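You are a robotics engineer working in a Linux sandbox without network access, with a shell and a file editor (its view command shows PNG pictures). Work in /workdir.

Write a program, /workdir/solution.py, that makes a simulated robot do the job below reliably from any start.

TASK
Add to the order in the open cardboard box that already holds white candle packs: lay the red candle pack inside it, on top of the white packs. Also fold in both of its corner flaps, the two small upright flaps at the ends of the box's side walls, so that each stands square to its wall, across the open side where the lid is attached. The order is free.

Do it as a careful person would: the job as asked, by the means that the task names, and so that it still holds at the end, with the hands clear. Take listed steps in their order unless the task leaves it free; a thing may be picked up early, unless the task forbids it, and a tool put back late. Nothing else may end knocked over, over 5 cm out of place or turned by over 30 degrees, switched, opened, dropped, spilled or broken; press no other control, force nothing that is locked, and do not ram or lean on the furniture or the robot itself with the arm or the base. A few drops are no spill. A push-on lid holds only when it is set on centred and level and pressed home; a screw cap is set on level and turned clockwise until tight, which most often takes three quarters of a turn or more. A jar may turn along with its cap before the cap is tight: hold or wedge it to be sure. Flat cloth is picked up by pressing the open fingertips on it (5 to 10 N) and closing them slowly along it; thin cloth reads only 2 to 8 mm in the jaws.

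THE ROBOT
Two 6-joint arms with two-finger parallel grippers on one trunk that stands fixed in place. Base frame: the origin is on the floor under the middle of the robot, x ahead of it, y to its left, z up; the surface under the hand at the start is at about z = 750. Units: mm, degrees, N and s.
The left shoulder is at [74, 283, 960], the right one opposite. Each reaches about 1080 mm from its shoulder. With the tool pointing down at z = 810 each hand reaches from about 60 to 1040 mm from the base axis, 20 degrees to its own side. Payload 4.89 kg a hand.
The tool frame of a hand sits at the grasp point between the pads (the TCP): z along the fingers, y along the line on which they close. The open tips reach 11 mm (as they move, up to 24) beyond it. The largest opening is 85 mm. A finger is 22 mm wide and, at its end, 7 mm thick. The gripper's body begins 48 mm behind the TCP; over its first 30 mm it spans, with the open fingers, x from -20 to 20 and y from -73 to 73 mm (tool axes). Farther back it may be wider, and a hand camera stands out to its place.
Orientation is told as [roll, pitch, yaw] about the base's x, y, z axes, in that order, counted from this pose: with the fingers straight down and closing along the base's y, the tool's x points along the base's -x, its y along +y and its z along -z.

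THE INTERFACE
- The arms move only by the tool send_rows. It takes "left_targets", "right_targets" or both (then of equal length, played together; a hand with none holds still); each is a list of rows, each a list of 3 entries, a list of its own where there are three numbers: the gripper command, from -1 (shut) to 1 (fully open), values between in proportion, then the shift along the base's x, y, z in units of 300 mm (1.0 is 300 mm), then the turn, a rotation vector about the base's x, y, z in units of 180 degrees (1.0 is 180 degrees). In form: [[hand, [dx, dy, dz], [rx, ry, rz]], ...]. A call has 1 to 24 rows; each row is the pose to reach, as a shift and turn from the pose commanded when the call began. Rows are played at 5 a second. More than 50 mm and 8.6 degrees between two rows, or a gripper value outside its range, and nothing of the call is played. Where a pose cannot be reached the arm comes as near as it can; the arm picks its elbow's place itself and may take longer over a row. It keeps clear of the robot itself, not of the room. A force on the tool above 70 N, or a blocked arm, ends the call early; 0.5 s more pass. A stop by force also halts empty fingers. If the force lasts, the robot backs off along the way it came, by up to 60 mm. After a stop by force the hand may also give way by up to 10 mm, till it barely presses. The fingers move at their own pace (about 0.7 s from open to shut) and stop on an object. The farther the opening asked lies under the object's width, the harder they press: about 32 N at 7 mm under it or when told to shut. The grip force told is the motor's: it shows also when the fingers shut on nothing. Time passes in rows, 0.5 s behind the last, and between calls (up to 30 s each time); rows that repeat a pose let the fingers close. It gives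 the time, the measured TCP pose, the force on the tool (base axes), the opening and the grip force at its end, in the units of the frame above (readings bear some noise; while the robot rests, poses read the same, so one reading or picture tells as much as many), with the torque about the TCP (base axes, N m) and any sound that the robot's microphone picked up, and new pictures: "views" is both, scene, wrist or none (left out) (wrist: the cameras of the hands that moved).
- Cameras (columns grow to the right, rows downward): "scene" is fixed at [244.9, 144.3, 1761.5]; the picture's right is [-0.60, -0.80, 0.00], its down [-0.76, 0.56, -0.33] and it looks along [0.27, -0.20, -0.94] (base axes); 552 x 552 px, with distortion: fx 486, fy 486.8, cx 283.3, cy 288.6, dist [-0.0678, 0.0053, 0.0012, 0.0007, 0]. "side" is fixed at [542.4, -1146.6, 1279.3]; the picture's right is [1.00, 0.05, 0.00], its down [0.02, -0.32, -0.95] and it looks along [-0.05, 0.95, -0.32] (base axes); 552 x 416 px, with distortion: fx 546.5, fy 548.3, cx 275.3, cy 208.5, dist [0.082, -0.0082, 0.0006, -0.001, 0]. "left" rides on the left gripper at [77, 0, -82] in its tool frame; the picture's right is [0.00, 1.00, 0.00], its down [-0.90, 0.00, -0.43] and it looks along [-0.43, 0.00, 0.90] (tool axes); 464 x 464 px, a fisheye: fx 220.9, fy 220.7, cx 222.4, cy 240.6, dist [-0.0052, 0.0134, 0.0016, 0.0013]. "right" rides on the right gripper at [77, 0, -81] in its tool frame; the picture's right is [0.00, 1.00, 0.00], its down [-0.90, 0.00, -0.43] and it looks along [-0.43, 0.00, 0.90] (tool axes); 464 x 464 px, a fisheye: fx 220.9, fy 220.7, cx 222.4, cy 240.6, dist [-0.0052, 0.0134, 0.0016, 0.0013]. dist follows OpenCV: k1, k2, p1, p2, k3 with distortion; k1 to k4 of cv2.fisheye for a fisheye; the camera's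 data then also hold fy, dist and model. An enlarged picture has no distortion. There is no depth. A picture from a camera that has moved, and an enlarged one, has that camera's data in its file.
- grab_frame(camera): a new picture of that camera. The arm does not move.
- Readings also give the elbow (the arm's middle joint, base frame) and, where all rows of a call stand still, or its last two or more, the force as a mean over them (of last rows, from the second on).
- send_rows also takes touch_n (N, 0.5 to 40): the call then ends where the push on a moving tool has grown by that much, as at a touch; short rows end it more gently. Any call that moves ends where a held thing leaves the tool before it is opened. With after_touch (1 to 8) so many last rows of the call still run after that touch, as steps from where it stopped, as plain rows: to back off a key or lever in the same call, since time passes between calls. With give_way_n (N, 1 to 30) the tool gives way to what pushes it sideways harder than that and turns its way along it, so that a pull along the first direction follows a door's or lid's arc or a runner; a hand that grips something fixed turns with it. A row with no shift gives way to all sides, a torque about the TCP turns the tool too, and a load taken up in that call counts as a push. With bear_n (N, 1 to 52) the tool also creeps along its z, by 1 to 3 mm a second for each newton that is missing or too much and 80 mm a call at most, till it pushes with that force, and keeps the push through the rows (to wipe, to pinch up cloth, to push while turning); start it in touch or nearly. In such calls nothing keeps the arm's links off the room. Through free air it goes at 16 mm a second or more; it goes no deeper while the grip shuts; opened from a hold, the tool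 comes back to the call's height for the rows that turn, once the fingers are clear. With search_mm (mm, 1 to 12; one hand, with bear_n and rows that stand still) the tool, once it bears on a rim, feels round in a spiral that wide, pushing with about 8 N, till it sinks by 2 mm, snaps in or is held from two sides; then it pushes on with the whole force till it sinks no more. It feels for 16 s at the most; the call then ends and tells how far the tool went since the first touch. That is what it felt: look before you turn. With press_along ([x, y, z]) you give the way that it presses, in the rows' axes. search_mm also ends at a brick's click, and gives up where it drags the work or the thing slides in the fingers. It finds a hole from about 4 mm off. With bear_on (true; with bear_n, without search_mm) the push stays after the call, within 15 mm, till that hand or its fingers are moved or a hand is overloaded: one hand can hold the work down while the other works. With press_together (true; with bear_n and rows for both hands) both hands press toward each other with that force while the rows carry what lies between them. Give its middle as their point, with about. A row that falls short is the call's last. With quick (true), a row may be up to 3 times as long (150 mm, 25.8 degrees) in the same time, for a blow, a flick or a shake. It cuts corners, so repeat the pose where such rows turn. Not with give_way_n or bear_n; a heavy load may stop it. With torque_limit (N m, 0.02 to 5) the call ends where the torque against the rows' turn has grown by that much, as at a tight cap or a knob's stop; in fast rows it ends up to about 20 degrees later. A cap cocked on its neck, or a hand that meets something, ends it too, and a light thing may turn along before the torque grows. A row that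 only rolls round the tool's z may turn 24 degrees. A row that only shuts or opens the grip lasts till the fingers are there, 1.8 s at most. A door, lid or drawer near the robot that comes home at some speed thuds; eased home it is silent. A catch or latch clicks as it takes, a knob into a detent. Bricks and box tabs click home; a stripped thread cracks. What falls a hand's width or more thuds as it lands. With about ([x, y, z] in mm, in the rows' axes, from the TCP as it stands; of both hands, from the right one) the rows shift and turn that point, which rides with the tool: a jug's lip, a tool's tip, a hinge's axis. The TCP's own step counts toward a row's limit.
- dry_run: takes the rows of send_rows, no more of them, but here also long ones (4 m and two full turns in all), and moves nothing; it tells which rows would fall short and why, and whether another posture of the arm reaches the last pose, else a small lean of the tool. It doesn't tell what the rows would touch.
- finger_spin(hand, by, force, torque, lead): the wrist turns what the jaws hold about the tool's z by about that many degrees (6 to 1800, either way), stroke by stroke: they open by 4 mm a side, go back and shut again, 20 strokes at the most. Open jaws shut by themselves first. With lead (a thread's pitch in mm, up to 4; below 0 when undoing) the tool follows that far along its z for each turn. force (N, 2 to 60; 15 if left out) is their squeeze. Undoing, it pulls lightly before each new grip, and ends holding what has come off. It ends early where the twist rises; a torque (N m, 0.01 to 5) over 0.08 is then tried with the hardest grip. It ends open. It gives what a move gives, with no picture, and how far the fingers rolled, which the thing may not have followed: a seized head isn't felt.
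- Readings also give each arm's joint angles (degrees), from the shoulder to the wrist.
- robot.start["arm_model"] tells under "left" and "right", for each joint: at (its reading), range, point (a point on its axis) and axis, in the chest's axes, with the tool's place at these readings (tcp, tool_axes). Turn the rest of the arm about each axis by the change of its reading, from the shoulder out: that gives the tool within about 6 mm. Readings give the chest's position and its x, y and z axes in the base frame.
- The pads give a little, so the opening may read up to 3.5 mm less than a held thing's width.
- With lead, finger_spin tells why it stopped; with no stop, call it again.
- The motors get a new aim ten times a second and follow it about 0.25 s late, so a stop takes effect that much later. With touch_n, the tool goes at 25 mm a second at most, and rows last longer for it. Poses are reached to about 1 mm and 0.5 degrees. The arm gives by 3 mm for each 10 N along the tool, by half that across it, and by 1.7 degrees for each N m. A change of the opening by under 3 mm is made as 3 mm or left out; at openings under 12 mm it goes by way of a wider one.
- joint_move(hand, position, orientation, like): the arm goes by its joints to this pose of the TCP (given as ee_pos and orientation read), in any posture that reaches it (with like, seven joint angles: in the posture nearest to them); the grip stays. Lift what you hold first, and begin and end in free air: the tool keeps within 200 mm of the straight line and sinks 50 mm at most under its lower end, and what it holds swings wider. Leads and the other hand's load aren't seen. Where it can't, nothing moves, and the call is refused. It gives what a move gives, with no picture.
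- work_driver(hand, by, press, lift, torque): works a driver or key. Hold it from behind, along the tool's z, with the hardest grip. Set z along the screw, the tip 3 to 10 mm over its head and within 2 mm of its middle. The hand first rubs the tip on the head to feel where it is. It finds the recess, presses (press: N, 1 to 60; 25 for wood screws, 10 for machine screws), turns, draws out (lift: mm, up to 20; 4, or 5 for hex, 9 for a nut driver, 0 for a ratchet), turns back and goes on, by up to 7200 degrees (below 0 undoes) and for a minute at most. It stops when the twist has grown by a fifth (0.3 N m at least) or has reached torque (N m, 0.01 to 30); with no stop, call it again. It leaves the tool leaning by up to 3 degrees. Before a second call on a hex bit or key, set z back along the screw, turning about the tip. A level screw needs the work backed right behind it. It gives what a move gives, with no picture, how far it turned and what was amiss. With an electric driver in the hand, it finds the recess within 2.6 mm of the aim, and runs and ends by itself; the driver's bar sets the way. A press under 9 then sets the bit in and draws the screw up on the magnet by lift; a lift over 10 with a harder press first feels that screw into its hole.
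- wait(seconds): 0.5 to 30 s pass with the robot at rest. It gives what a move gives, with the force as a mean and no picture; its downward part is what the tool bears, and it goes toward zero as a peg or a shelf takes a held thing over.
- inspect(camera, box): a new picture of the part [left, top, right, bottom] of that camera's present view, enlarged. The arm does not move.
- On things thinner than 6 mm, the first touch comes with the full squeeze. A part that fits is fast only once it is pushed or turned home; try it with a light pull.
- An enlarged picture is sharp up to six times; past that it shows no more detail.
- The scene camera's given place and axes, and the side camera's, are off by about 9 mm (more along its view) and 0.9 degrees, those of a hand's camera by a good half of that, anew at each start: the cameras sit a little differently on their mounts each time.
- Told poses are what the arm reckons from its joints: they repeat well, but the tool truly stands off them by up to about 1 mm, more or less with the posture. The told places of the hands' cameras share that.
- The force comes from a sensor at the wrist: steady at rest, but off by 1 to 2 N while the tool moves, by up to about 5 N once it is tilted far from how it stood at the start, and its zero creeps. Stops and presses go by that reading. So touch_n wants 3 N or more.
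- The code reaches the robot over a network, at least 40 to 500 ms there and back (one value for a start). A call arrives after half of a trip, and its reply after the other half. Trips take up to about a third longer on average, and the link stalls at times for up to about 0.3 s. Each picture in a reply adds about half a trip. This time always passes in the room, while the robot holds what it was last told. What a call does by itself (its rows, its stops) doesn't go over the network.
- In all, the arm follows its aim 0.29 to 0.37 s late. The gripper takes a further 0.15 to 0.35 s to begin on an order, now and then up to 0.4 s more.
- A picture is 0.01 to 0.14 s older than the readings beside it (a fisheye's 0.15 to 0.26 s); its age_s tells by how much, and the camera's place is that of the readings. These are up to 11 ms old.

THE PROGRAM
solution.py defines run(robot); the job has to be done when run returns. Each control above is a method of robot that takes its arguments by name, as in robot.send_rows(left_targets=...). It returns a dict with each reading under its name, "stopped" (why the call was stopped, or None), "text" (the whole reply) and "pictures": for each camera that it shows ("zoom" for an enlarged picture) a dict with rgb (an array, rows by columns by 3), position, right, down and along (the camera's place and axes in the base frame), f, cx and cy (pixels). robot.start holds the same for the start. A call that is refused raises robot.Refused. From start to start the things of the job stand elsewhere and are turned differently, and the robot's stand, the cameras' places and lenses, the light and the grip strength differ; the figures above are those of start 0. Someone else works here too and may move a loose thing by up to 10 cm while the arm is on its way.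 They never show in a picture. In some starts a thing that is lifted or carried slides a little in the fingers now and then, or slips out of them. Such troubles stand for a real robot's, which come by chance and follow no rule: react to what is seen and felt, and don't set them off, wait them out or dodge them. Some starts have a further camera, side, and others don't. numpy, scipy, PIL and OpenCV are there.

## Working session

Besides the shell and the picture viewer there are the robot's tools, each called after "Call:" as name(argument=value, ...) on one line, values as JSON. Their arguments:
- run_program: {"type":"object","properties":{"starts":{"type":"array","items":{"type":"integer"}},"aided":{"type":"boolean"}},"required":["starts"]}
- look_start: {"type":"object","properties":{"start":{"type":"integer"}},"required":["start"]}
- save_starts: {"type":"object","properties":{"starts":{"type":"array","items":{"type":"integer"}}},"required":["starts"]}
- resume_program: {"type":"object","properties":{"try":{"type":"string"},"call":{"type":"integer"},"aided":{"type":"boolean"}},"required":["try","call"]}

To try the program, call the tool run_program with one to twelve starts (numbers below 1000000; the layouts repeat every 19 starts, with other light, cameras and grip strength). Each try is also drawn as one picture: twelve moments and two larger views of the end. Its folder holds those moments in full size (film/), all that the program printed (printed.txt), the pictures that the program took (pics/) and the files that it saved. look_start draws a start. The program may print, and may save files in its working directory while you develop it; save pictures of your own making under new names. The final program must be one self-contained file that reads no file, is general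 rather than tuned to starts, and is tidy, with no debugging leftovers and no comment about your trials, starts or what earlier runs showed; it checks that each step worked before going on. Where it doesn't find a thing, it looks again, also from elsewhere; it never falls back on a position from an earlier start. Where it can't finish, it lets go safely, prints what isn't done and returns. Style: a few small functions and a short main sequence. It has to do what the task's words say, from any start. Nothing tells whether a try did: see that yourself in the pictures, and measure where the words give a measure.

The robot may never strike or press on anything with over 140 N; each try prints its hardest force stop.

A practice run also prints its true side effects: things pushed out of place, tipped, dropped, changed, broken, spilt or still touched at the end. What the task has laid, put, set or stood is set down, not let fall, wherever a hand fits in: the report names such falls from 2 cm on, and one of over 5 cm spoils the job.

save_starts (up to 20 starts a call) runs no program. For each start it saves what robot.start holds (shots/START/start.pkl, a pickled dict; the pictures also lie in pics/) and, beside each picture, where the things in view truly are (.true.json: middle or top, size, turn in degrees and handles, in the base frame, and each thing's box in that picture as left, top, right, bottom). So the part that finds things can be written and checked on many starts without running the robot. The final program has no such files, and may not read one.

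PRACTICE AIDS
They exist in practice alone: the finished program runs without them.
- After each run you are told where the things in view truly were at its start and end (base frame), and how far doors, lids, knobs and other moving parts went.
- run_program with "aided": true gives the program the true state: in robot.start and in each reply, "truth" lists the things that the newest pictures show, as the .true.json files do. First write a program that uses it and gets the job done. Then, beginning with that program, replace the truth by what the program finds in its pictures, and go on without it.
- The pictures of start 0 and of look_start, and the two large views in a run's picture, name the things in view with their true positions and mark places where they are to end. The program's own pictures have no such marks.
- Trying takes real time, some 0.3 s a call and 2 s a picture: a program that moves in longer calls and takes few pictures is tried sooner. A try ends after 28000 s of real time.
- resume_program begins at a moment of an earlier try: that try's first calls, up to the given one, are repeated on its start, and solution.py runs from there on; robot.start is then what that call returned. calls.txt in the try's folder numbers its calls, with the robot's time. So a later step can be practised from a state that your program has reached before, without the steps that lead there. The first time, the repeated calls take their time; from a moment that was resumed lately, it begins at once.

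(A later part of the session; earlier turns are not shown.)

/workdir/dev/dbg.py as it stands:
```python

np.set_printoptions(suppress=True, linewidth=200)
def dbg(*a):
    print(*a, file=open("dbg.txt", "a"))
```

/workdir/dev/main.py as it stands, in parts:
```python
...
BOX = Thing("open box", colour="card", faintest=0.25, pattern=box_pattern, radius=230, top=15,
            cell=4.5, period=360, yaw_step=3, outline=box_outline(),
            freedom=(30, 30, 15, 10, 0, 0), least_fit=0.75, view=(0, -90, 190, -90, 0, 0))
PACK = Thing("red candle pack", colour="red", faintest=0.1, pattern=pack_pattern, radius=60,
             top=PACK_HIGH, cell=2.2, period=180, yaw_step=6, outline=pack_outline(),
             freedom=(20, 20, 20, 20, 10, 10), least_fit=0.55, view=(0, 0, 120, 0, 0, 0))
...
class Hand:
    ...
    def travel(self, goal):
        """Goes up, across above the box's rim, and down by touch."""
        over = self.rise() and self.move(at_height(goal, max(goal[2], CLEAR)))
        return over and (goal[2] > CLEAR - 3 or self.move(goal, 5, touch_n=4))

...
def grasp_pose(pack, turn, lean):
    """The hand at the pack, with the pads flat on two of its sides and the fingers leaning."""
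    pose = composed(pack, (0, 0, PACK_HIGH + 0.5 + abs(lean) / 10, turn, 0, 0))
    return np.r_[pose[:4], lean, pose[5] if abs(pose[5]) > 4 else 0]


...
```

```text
truly, at the start (base frame, mm): candle pack middle [509.0, -302.0, 758.0], turned -145.0 degrees; inside of the open box top [819.0, 67.0, 752.0], turned 0.0 degrees; open box right corner flap middle [898.0, 172.0, 786.0], turned to 42.0 degrees (shut 90.0, open 0.0); open box left corner flap middle [734.0, 176.0, 786.0], turned to 30.0 degrees (shut 90.0, open 0.0); candle pack middle [550.0, 0.0, 758.0], turned -90.0 degrees; open box left side flap middle [687.0, 296.0, 755.0], turned to 7.0 degrees (shut 90.0, open 0.0); candle pack middle [763.0, 29.0, 760.0], turned 2.0 degrees; bottom blank left front corner flap middle [776.0, -256.0, 751.0], turned to 0.0 degrees (shut 90.0, open 0.0); third blank left front corner flap middle [780.0, -256.0, 755.0], turned to 0.0 degrees (shut 90.0, open 0.0); second blank left front corner flap middle [780.0, -253.0, 753.0], turned to 0.0 degrees (shut 90.0, open 0.0); top blank left front corner flap middle [784.0, -255.0, 757.0], turned to 0.0 degrees (shut 90.0, open 0.0); open cardboard box middle [819.0, 64.0, 785.0], turned 0.0 degrees; candle pack middle [766.0, 110.0, 760.0], turned 0.0 degrees; second blank locking flap middle [703.0, -391.0, 753.0], turned to -0.0 degrees (shut 90.0, open 0.0); top blank locking flap middle [707.0, -393.0, 757.0], turned to -0.0 degrees (shut 90.0, open 0.0); third blank locking flap middle [705.0, -395.0, 755.0], turned to -0.0 degrees (shut 90.0, open 0.0)
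truly, at the end (base frame, mm): candle pack middle [820.0, 66.0, 777.0], turned -89.0 degrees; inside of the open box top [819.0, 67.0, 752.0], turned 0.0 degrees; open box right corner flap middle [887.0, 146.0, 786.0], turned to 90.2 degrees (shut 90.0, open 0.0); open box left corner flap middle [751.0, 145.0, 786.0], turned to 90.8 degrees (shut 90.0, open 0.0); open box left side flap middle [687.0, 296.0, 755.0], turned to 6.9 degrees (shut 90.0, open 0.0); open box lid middle [819.0, 299.0, 751.0], turned to -0.0 degrees (shut 90.0, open 0.0); candle pack middle [766.0, 106.0, 760.0], turned 1.0 degrees; open box tuck flap middle [819.0, 411.0, 759.0], turned to 14.2 degrees (shut 90.0, open 0.0); open box back wall middle [819.0, 184.0, 751.0], turned to 0.0 degrees (shut 90.0, open 0.0); candle pack middle [550.0, 0.0, 758.0], turned -90.0 degrees
truly, parts that move: open box right corner flap turns from 90 (shut) to 0 (open) degrees: 42 at the start, 42 to 90.2 on the way, 90.2 at the end; open box left corner flap turns from 90 (shut) to 0 (open) degrees: 30 at the start, 30 to 90.8 on the way, 90.8 at the end; open box left side flap turns from 90 (shut) to 0 (open) degrees: 7 at the start, 6.9 to 7 on the way, 6.9 at the end; bottom blank left front corner flap turns from 90 (shut) to 0 (open) degrees: 0 at the start, 0 to 0 on the way, 0 at the end; third blank left front corner flap turns from 90 (shut) to 0 (open) degrees: 0 at the start, 0 to 0 on the way, 0 at the end; second blank left front corner flap turns from 90 (shut) to 0 (open) degrees: 0 at the start, 0 to 0 on the way, 0 at the end; top blank left front corner flap turns from 90 (shut) to 0 (open) degrees: 0 at the start, 0 to 0 on the way, 0 at the end; second blank locking flap turns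 from 90 (shut) to 0 (open) degrees: -0 at the start, -0 to -0 on the way, -0 at the end
The red pack lies on the white packs and both corner flaps stand square.

start 310: the program ran to its end; ended at 111 s after 73 calls; force stops 0; side effects: none; picture: runs/014_start310/film.png
truly, at the start (base frame, mm): candle pack middle [409.0, -263.0, 758.0], turned -9.0 degrees; inside of the open box top [769.0, 67.0, 752.0], turned 0.0 degrees; open box right corner flap middle [848.0, 172.0, 786.0], turned to 42.0 degrees (shut 90.0, open 0.0); open box left corner flap middle [684.0, 176.0, 786.0], turned to 30.0 degrees (shut 90.0, open 0.0); candle pack middle [500.0, 0.0, 758.0], turned -90.0 degrees; open box left side flap middle [637.0, 296.0, 755.0], turned to 7.0 degrees (shut 90.0, open 0.0); third blank left front corner flap middle [730.0, -256.0, 755.0], turned to 0.0 degrees (shut 90.0, open 0.0); bottom blank left front corner flap middle [726.0, -256.0, 751.0], turned to 0.0 degrees (shut 90.0, open 0.0); top blank left front corner flap middle [734.0, -255.0, 757.0], turned to 0.0 degrees (shut 90.0, open 0.0); second blank left front corner flap middle [730.0, -253.0, 753.0], turned to 0.0 degrees (shut 90.0, open 0.0); top blank locking flap middle [657.0, -393.0, 757.0], turned to -0.0 degrees (shut 90.0, open 0.0); second blank locking flap middle [653.0, -391.0, 753.0], turned to -0.0 degrees (shut 90.0, open 0.0); third blank locking flap middle [655.0, -395.0, 755.0], turned to -0.0 degrees (shut 90.0, open 0.0); bottom blank locking flap middle [651.0, -395.0, 751.0], turned to -0.0 degrees (shut 90.0, open 0.0); top blank rim fold middle [693.0, -393.0, 757.0], turned to -0.0 degrees (shut 90.0, open 0.0); candle pack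 middle [713.0, 29.0, 760.0], turned 2.0 degrees
truly, at the end (base frame, mm): candle pack middle [769.0, 67.0, 777.0], turned -90.0 degrees; inside of the open box top [769.0, 67.0, 752.0], turned 0.0 degrees; open box right corner flap middle [837.0, 146.0, 786.0], turned to 89.9 degrees (shut 90.0, open 0.0); open box left corner flap middle [701.0, 147.0, 786.0], turned to 88.8 degrees (shut 90.0, open 0.0); open box left side flap middle [637.0, 296.0, 755.0], turned to 6.9 degrees (shut 90.0, open 0.0); open box tuck flap middle [769.0, 411.0, 759.0], turned to 14.2 degrees (shut 90.0, open 0.0); open box lid middle [769.0, 299.0, 751.0], turned to -0.0 degrees (shut 90.0, open 0.0); candle pack middle [500.0, 0.0, 758.0], turned -90.0 degrees; candle pack middle [716.0, 108.0, 760.0], turned 1.0 degrees; open box back wall middle [769.0, 184.0, 751.0], turned to 0.0 degrees (shut 90.0, open 0.0)
truly, parts that move: open box right corner flap turns from 90 (shut) to 0 (open) degrees: 42 at the start, 42 to 89.9 on the way, 89.9 at the end; open box left corner flap turns from 90 (shut) to 0 (open) degrees: 30 at the start, 30 to 88.8 on the way, 88.8 at the end; open box left side flap turns from 90 (shut) to 0 (open) degrees: 7 at the start, 6.9 to 7 on the way, 6.9 at the end; third blank left front corner flap turns from 90 (shut) to 0 (open) degrees: 0 at the start, 0 to 0 on the way, 0 at the end; bottom blank left front corner flap turns from 90 (shut) to 0 (open) degrees: 0 at the start, 0 to 0 on the way, 0 at the end; top blank left front corner flap turns from 90 (shut) to 0 (open) degrees: 0 at the start, 0 to 0 on the way, 0 at the end; second blank left front corner flap turns from 90 (shut) to 0 (open) degrees: 0 at the start, 0 to 0 on the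 way, 0 at the end; top blank locking flap turns from 90 (shut) to 0 (open) degrees: -0 at the start, -0 to -0 on the way, -0 at the end
The red pack lies on the white packs and both corner flaps stand square.

start 311: the program ran to its end; ended at 109 s after 73 calls; force stops 0; side effects: none; picture: runs/014_start311/film.png
truly, at the start (base frame, mm): candle pack middle [597.0, -169.0, 758.0], turned 133.0 degrees; inside of the open box top [717.0, 120.0, 752.0], turned 0.0 degrees; open box right corner flap middle [796.0, 225.0, 786.0], turned to 42.0 degrees (shut 90.0, open 0.0); open box left corner flap middle [632.0, 229.0, 786.0], turned to 30.0 degrees (shut 90.0, open 0.0); candle pack middle [450.0, 0.0, 758.0], turned -90.0 degrees; candle pack middle [661.0, 82.0, 760.0], turned 2.0 degrees; open cardboard box middle [717.0, 117.0, 785.0], turned 0.0 degrees; open box left side flap middle [585.0, 350.0, 755.0], turned to 7.0 degrees (shut 90.0, open 0.0); top blank left front corner flap middle [684.0, -255.0, 757.0], turned to 0.0 degrees (shut 90.0, open 0.0); second blank left front corner flap middle [680.0, -253.0, 753.0], turned to 0.0 degrees (shut 90.0, open 0.0); third blank left front corner flap middle [680.0, -256.0, 755.0], turned to 0.0 degrees (shut 90.0, open 0.0); bottom blank left front corner flap middle [676.0, -256.0, 751.0], turned to 0.0 degrees (shut 90.0, open 0.0); candle pack middle [759.0, 82.0, 760.0], turned 0.0 degrees; candle pack middle [664.0, 163.0, 760.0], turned 0.0 degrees; open box tuck flap middle [717.0, 464.0, 759.0], turned to 14.0 degrees (shut 90.0, open 0.0); open box lid middle [717.0, 353.0, 751.0], turned to -0.0 degrees (shut 90.0, open 0.0)
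truly, at the end (base frame, mm): candle pack middle [718.0, 120.0, 777.0], turned 90.0 degrees; inside of the open box top [717.0, 120.0, 752.0], turned 0.0 degrees; open box right corner flap middle [785.0, 200.0, 786.0], turned to 89.0 degrees (shut 90.0, open 0.0); open box left corner flap middle [649.0, 199.0, 786.0], turned to 89.6 degrees (shut 90.0, open 0.0); open box left side flap middle [585.0, 350.0, 755.0], turned to 6.9 degrees (shut 90.0, open 0.0); open box tuck flap middle [717.0, 464.0, 759.0], turned to 14.2 degrees (shut 90.0, open 0.0); open box lid middle [717.0, 353.0, 751.0], turned to -0.0 degrees (shut 90.0, open 0.0); open box back wall middle [717.0, 237.0, 751.0], turned to 0.0 degrees (shut 90.0, open 0.0); candle pack middle [664.0, 160.0, 760.0], turned 1.0 degrees; third blank locking flap middle [605.0, -395.0, 755.0], turned to -0.0 degrees (shut 90.0, open 0.0); top blank locking flap middle [607.0, -393.0, 757.0], turned to -0.0 degrees (shut 90.0, open 0.0); bottom blank locking flap middle [601.0, -395.0, 751.0], turned to -0.0 degrees (shut 90.0, open 0.0); second blank locking flap middle [603.0, -391.0, 753.0], turned to -0.0 degrees (shut 90.0, open 0.0); top blank right front corner flap middle [685.0, -531.0, 757.0], turned to -0.0 degrees (shut 90.0, open 0.0); top blank rim fold middle [643.0, -393.0, 757.0], turned to -0.0 degrees (shut 90.0, open 0.0); bottom blank rim fold middle [637.0, -394.0, 751.0], turned to -0.0 degrees (shut 90.0, open 0.0)
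truly, parts that move: open box right corner flap turns from 90 (shut) to 0 (open) degrees: 42 at the start, 42 to 89 on the way, 89 at the end; open box left corner flap turns from 90 (shut) to 0 (open) degrees: 30 at the start, 30 to 89.6 on the way, 89.6 at the end; open box left side flap turns from 90 (shut) to 0 (open) degrees: 7 at the start, 6.9 to 7 on the way, 6.9 at the end; top blank left front corner flap turns from 90 (shut) to 0 (open) degrees: 0 at the start, 0 to 0 on the way, 0 at the end; second blank left front corner flap turns from 90 (shut) to 0 (open) degrees: 0 at the start, 0 to 0 on the way, 0 at the end; third blank left front corner flap turns from 90 (shut) to 0 (open) degrees: 0 at the start, 0 to 0 on the way, 0 at the end; bottom blank left front corner flap turns from 90 (shut) to 0 (open) degrees: 0 at the start, 0 to 0 on the way, 0 at the end; open box tuck flap turns from 90 (shut) to 0 (open) degrees: 14 at the start, 14 to 14.2 on the way, 14.2 at the end
The red pack lies on the white packs and both corner flaps stand square.
```

```bash
cd /workdir && for s in 302 306 308 304; do echo "== $s"; cat runs/014_start$s/dbg.txt | cut -c1-170; done
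```

```text
== 302
spot open box 0.93 [726.  63. 750.   0.   0.   0.]
spot red candle pack 0.9 [ 443.8 -313.4  750.    30.     0.     0. ]
spot open box 0.67 [721.5  63.  750.   -3.    0.    0. ]
locate open box [726.2  71.2 756.5   0.3   0.    0. ] 1.0
calib [720.   66.3 750.   -0.1   0.    0. ] [ 5.7 -3.1 -8.5 -0.4  0.2 -0.2] 0.93
spot red candle pack 0.98 [ 437.  -314.8  750.    30.     0.     0. ]
locate red candle pack [ 436.2 -314.2  749.8   32.4   -0.1    1.1] 1.0
spot red candle pack 0.98 [ 451.8 -244.4  750.8   32.4   -0.1    1.1]
locate red candle pack [ 452.2 -243.6  749.7   33.2    0.1    0.9] 1.0
off [ 16.6  70.5 -31.9   0.9   0.    0. ] -180 0
spot red candle pack 1.0 [ 452.2 -243.6  749.7   33.2    0.1    0.9]
locate red candle pack [ 452.5 -243.2  749.7   32.9   -0.2    1. ] 1.0
spot red candle pack 0.99 [ 452.5 -243.2  749.7   32.9   -0.2    1. ]
locate red candle pack [ 452.5 -243.7  749.8   33.    -0.4    0.5] 1.0
off [  0.7  -0.4 -31.7   0.3   0.    0. ] -180 0
grip 75.2 24.2
still 1.0
stop stopped in row 12 (left hand): the force on the tool changed b [720.5  66.  791.5 -90.   -0.1   0. ] [719.7  66.5 774.3 -90.   -0.2  -0.1] 75.2
down [720.5  66.  791.5 -90.   -0.1   0. ] 786.0 75.2
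spot red candle pack 0.88 [722.7  61.6 759.5 -90.    0.    0. ]
locate red candle pack [721.2  66.4 768.8 -89.7   0.8  -0.6] 0.99
spot open box 0.7 [720.   57.3 750.   -0.1   0.    0. ]
locate open box [720.   66.7 750.2  -0.1   0.    0. ] 1.0
flap -1 88.0 0.0
flap 1 88.0 0.0
spot open box 0.71 [720.   57.7 750.2  -0.1   0.    0. ]
locate open box [720.   66.5 750.3   0.1   0.    0. ] 1.0
flap -1 90.5 1.0
flap 1 90.9 1.0
spot red candle pack 0.97 [721.2  64.2 768.7 -89.7   0.8  -0.6]
locate red candle pack [721.1  64.8 768.4 -88.7   0.9  -0.8] 1.0
== 306
spot open box 0.75 [798.   40.5 750.    0.    0.    0. ]
spot red candle pack 0.99 [ 659.4 -146.2  750.   -72.     0.     0. ]
spot open box 0.85 [798.  27. 750.   0.   0.   0.]
locate open box [800.4  37.6 751.4   2.2   0.    0. ] 1.0
calib [799.5  37.3 750.    2.2   0.    0. ] [-0.2  0.  -1.6 -0.1  0.2  0.1] 0.95
spot red candle pack 0.98 [ 657.3 -146.9  750.   -72.     0.     0. ]
locate red candle pack [ 657.1 -147.   749.7  -72.6    0.6   -0.4] 0.98
spot red candle pack 0.97 [ 657.1 -147.   749.7  -72.6    0.6   -0.4]
locate red candle pack [ 657.2 -147.1  749.3  -72.7    0.2   -0.3] 0.99
off [ -0.2  -0.  -32.5  -0.   -0.1   0. ] 0 0
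grip 75.3 22.2
stop stopped in row 4 (left hand): the held thing left the tool; th [ 657.4 -147.   860.5  -72.7    0.     0.1] [ 657.2 -146.9  860.   -72.7   -0.1    0.4] 68.6
down [ 657.4 -147.   860.5  -72.7    0.     0.1] 786.0 68.6
spot red candle pack 0.78 [ 655.3 -147.7  759.5  -72.7    0.     0. ]
locate red candle pack [ 657.3 -152.6  749.6  -75.5    0.6    0. ] 0.98
spot red candle pack 0.94 [ 657.3 -152.6  749.6  -75.5    0.6    0. ]
locate red candle pack [ 657.2 -153.1  749.7  -76.     0.3   -0.6] 0.98
off [ -0.1   0.1 -31.7  -0.4  -0.1   0. ] 0 0
grip 75.7 23.0
still 1.0
stop stopped in row 15 (left hand): the force on the tool changed b [799.4  37.6 787.2 -88.1   0.3  -0.1] [799.4  37.7 775.5 -88.1   0.4  -0.1] 75.3
down [799.4  37.6 787.2 -88.1   0.3  -0.1] 786.0 75.3
spot red candle pack 0.93 [799.5  33.2 759.5 -88.1   0.    0. ]
locate red candle pack [799.9  37.2 768.3 -87.9   0.8  -0.4] 0.99
spot open box 0.79 [795.3  28.1 750.   -0.8   0.    0. ]
locate open box [799.2  37.5 750.2   2.1   0.    0. ] 1.0
flap -1 88.0 0.0
flap 1 88.0 0.0
spot open box 0.8 [799.7  24.  750.2   2.1   0.    0. ]
locate open box [799.4  37.7 750.3   2.2   0.    0. ] 1.0
flap -1 90.6 1.0
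flap 1 90.4 1.0
spot red candle pack 0.98 [799.9  37.2 768.3 -87.9   0.8  -0.4]
locate red candle pack [800.2  36.4 768.5 -87.1   0.9   0. ] 1.0
== 308
spot open box 0.66 [771. 126. 750.   9.   0.   0.]
spot red candle pack 0.95 [ 457.  -271.6  750.   -54.     0.     0. ]
spot open box 0.74 [774.7 131.1 750.    6.    0.    0. ]
locate open box [778.7 139.1 754.4   8.6   0.    0. ] 1.0
calib [775.6 137.9 750.    8.8   0.    0. ] [ 3.6  1.3 -4.3 -0.  -0.1  0.2] 0.94
spot red candle pack 0.94 [ 446.7 -257.4  750.   -60.     0.     0. ]
locate red candle pack [ 448.4 -257.6  749.7  -57.2   -0.1    0. ] 0.99
spot red candle pack 0.69 [ 402.4 -308.1  749.7  -57.2   -0.1    0. ]
locate red candle pack [ 401.8 -308.4  749.7  -57.2   -0.3   -0.7] 0.84
off [-46.1 -50.5 -32.1   0.1  -0.3   0. ] 0 0
spot red candle pack 0.98 [ 401.8 -308.4  749.7  -57.2   -0.3   -0.7]
locate red candle pack [ 401.8 -308.4  749.4  -57.3   -0.4    0. ] 0.99
spot red candle pack 0.94 [ 401.8 -308.4  749.4  -57.3   -0.4    0. ]
locate red candle pack [ 401.8 -308.1  749.5  -57.2   -0.2   -0.3] 1.0
off [  0.4  -0.2 -31.7   0.2  -0.2   0.4] 0 0
grip 75.6 18.1
still 1.0
stop stopped in row 15 (left hand): the force on the tool changed b [775.9 138.4 786.2 -81.2  -0.1   0. ] [775.7 137.6 774.1 -81.2  -0.1   0. ] 75.6
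down [775.9 138.4 786.2 -81.2  -0.1   0. ] 786.0 75.6
spot red candle pack 0.88 [776.6 134.  759.5 -81.2   0.    0. ]
locate red candle pack [775.7 138.4 768.5 -81.2   0.8   0.3] 0.99
spot open box 0.8 [777.  129.  750.    8.8   0.    0. ]
locate open box [775.7 137.8 749.6   8.9   0.    0. ] 1.0
flap -1 88.0 0.0
flap 1 88.0 0.0
spot open box 0.77 [773.4 123.8 749.6   5.9   0.    0. ]
locate open box [775.4 137.7 750.    8.8   0.    0. ] 1.0
flap -1 90.1 1.0
flap 1 90.3 1.0
spot red candle pack 0.95 [776.  136.3 768.5 -81.2   0.8   0.3]
locate red candle pack [775.8 137.2 768.6 -80.4   1.    0.4] 0.99
== 304
spot open box 0.8 [775.5  72.  750.    3.    0.    0. ]
spot red candle pack 0.83 [ 446.  -205.6  750.     0.     0.     0. ]
spot open box 0.72 [762.5  62.3 750.   -3.    0.    0. ]
locate open box [769.4  70.5 751.5  -0.6   0.    0. ] 1.0
calib [768.9  66.9 750.   -0.1   0.    0. ] [ 0.9 -2.1 -2.4  0.  -0.3  0.4] 0.94
spot red candle pack 0.96 [ 443.8 -214.4  750.     0.     0.     0. ]
locate red candle pack [ 443.9 -214.7  749.5   -0.7   -0.1   -2. ] 1.0
spot red candle pack 0.81 [ 443.9 -214.7  749.5   -0.7   -0.1   -2. ]
locate red candle pack [ 444.1 -214.   750.1   -0.6    0.3   -0.6] 0.94
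off [  0.3   1.  -32.    0.1  -0.1   0.1] 0 0
grip 75.2 21.4
still 1.0
stop stopped in row 15 (left hand): the force on the tool changed b [768.9  66.8 786.  -90.    0.   -0.1] [769.1  66.7 774.4 -90.   -0.1  -0.1] 75.2
down [768.9  66.8 786.  -90.    0.   -0.1] 786.0 75.2
spot red candle pack 0.89 [768.8  62.4 759.5 -90.    0.    0. ]
locate red candle pack [768.4  67.2 768.8 -89.8   0.9  -0.7] 1.0
spot open box 0.68 [764.4  57.9 750.   -3.1   0.    0. ]
locate open box [769.1  67.5 750.4  -0.1   0.    0. ] 1.0
flap -1 88.0 0.0
flap 1 88.0 0.0
spot open box 0.69 [764.6  58.5 750.4  -3.1   0.    0. ]
locate open box [769.   67.3 750.1  -0.2   0.    0. ] 1.0
flap -1 91.0 0.97
flap 1 90.5 1.0
spot red candle pack 0.97 [768.4  67.2 768.8 -89.8   0.9  -0.7]
locate red candle pack [768.7  66.2 769.  -88.9   0.8  -0.6] 1.0
```

View /workdir/runs/014_start306/film.png

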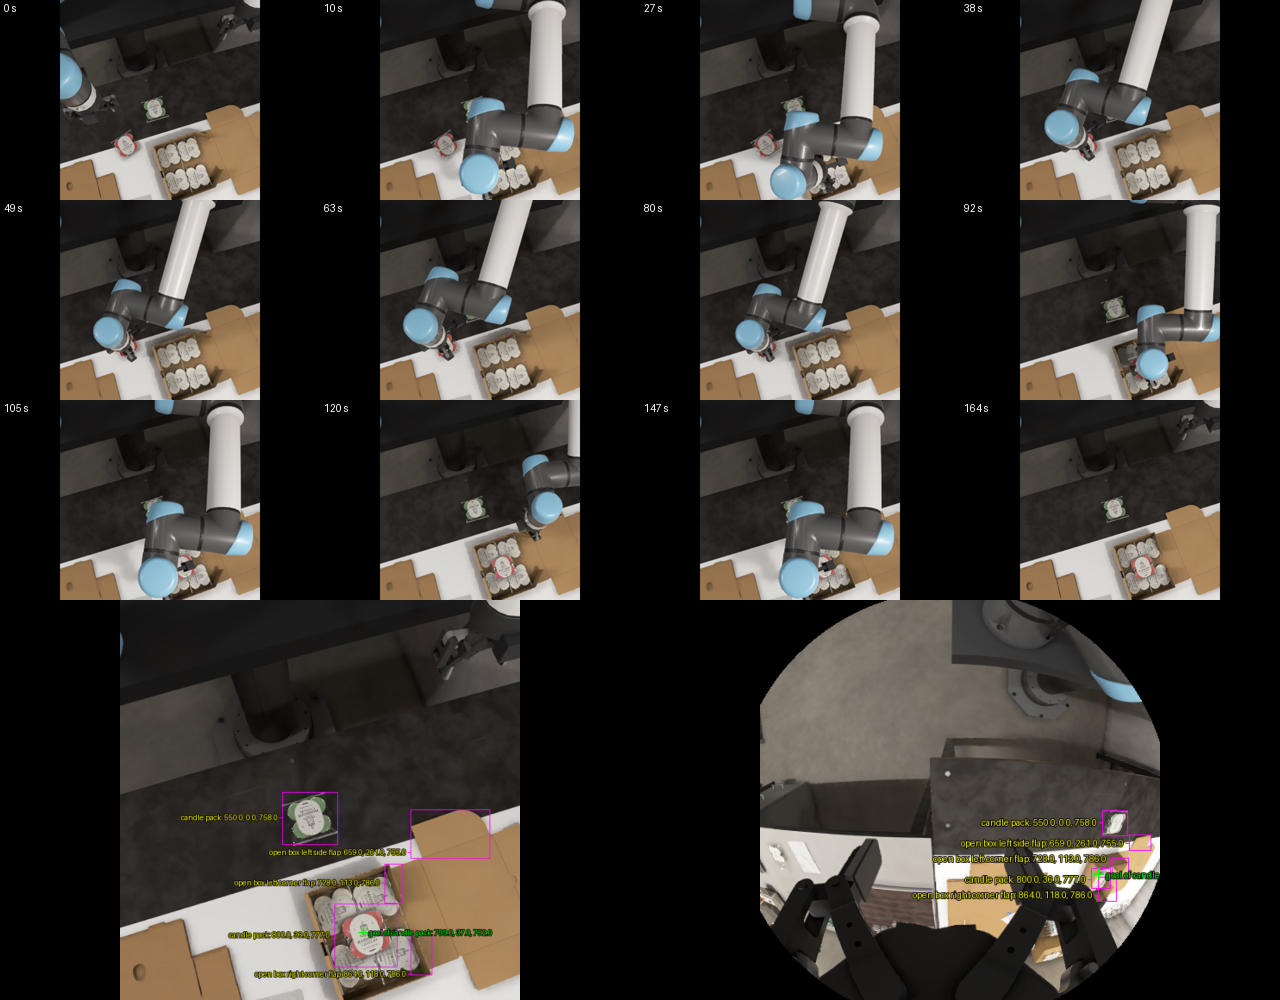

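```bash
cd /workdir && cat > dev/rare_tail.py <<'E'

LAY = [(444,-214),(520,-203),(657,-147),(644,-191),(449,-257),(509,-302),(409,-263),(597,-169),(435,-195),(587,-224),(580,-131),(675,-82),(441,-98),(697,-77),(364,-131),(634,-89),(458,-260),(436,-313),(422,-167)]
PLAN = {0:'boxmove',1:'boxmove2',2:'lean',3:'long',4:'over',5:'under',6:'nopack',7:'noscene',8:'leanplus',9:'feel'}
real = dict(globals())
def run(robot):
    g = globals()
    t = robot.start['truth'][0]['centre']
    k = int(np.argmin([np.hypot(t[0]-a, t[1]-b) for a, b in LAY]))
    test = PLAN.get(k, 'none'); dbg('TEST', test); print('TEST', test)
    state = {'n': 0}
    if test.startswith('boxmove'):
        def carry(hand):
            if state['n'] == 0:
                hand.seen[BOX.name] = hand.seen[BOX.name] + ([-60, 60, 0, 8, 0, 0] if test == 'boxmove' else [-30, -80, 0, -8, 0, 0])
            state['n'] += 1
            real['carry_in'](hand)
        g['carry_in'] = carry
    if test in ('lean', 'leanplus', 'long'):
        def gr(hand, box, pack):
            c = real['grasps'](hand, box, pack); dbg('choices', c)
            want = {'lean': lambda x: x[1] == -15, 'leanplus': lambda x: x[1] == 15, 'long': lambda x: x[0] % 180 and x[1] == 0}[test]
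            return [x for x in c if want(x)] or c
        g['grasps'] = gr
    if test in ('over', 'under'):
        def push(hand, box, side, start, end):
            state['n'] += 1
            if state['n'] <= 2: end = (97, 102)[side > 0] if test == 'over' else (70, 84)[side > 0]
            dbg('push', side, round(start, 1), round(end, 1))
            real['push_flap'](hand, box, side, start, end)
        g['push_flap'] = push
    if test == 'nopack':
        def sp(pic, thing, plane, span):
            r = real['spot'](pic, thing, plane, span)
            return None if thing is PACK else r
        g['spot'] = sp
    if test == 'noscene':
        g['survey'] = lambda hand: {BOX.name: None, PACK.name: None}
    if test == 'feel':
        def lu(hand, turn, lean):
            hand.travel(grasp_pose(hand.seen[PACK.name], turn, lean) + [0, 0, 32, 0, 0, 0]); return False
        g['line_up'] = lu
    real['run'](robot)
E
cat dev/main.py dev/dbg.py dev/rare_tail.py > solution.py; python3 -c "print([(s,s%19) for s in range(399,409)])"
```

```text
[(399, 0), (400, 1), (401, 2), (402, 3), (403, 4), (404, 5), (405, 6), (406, 7), (407, 8), (408, 9)]
```

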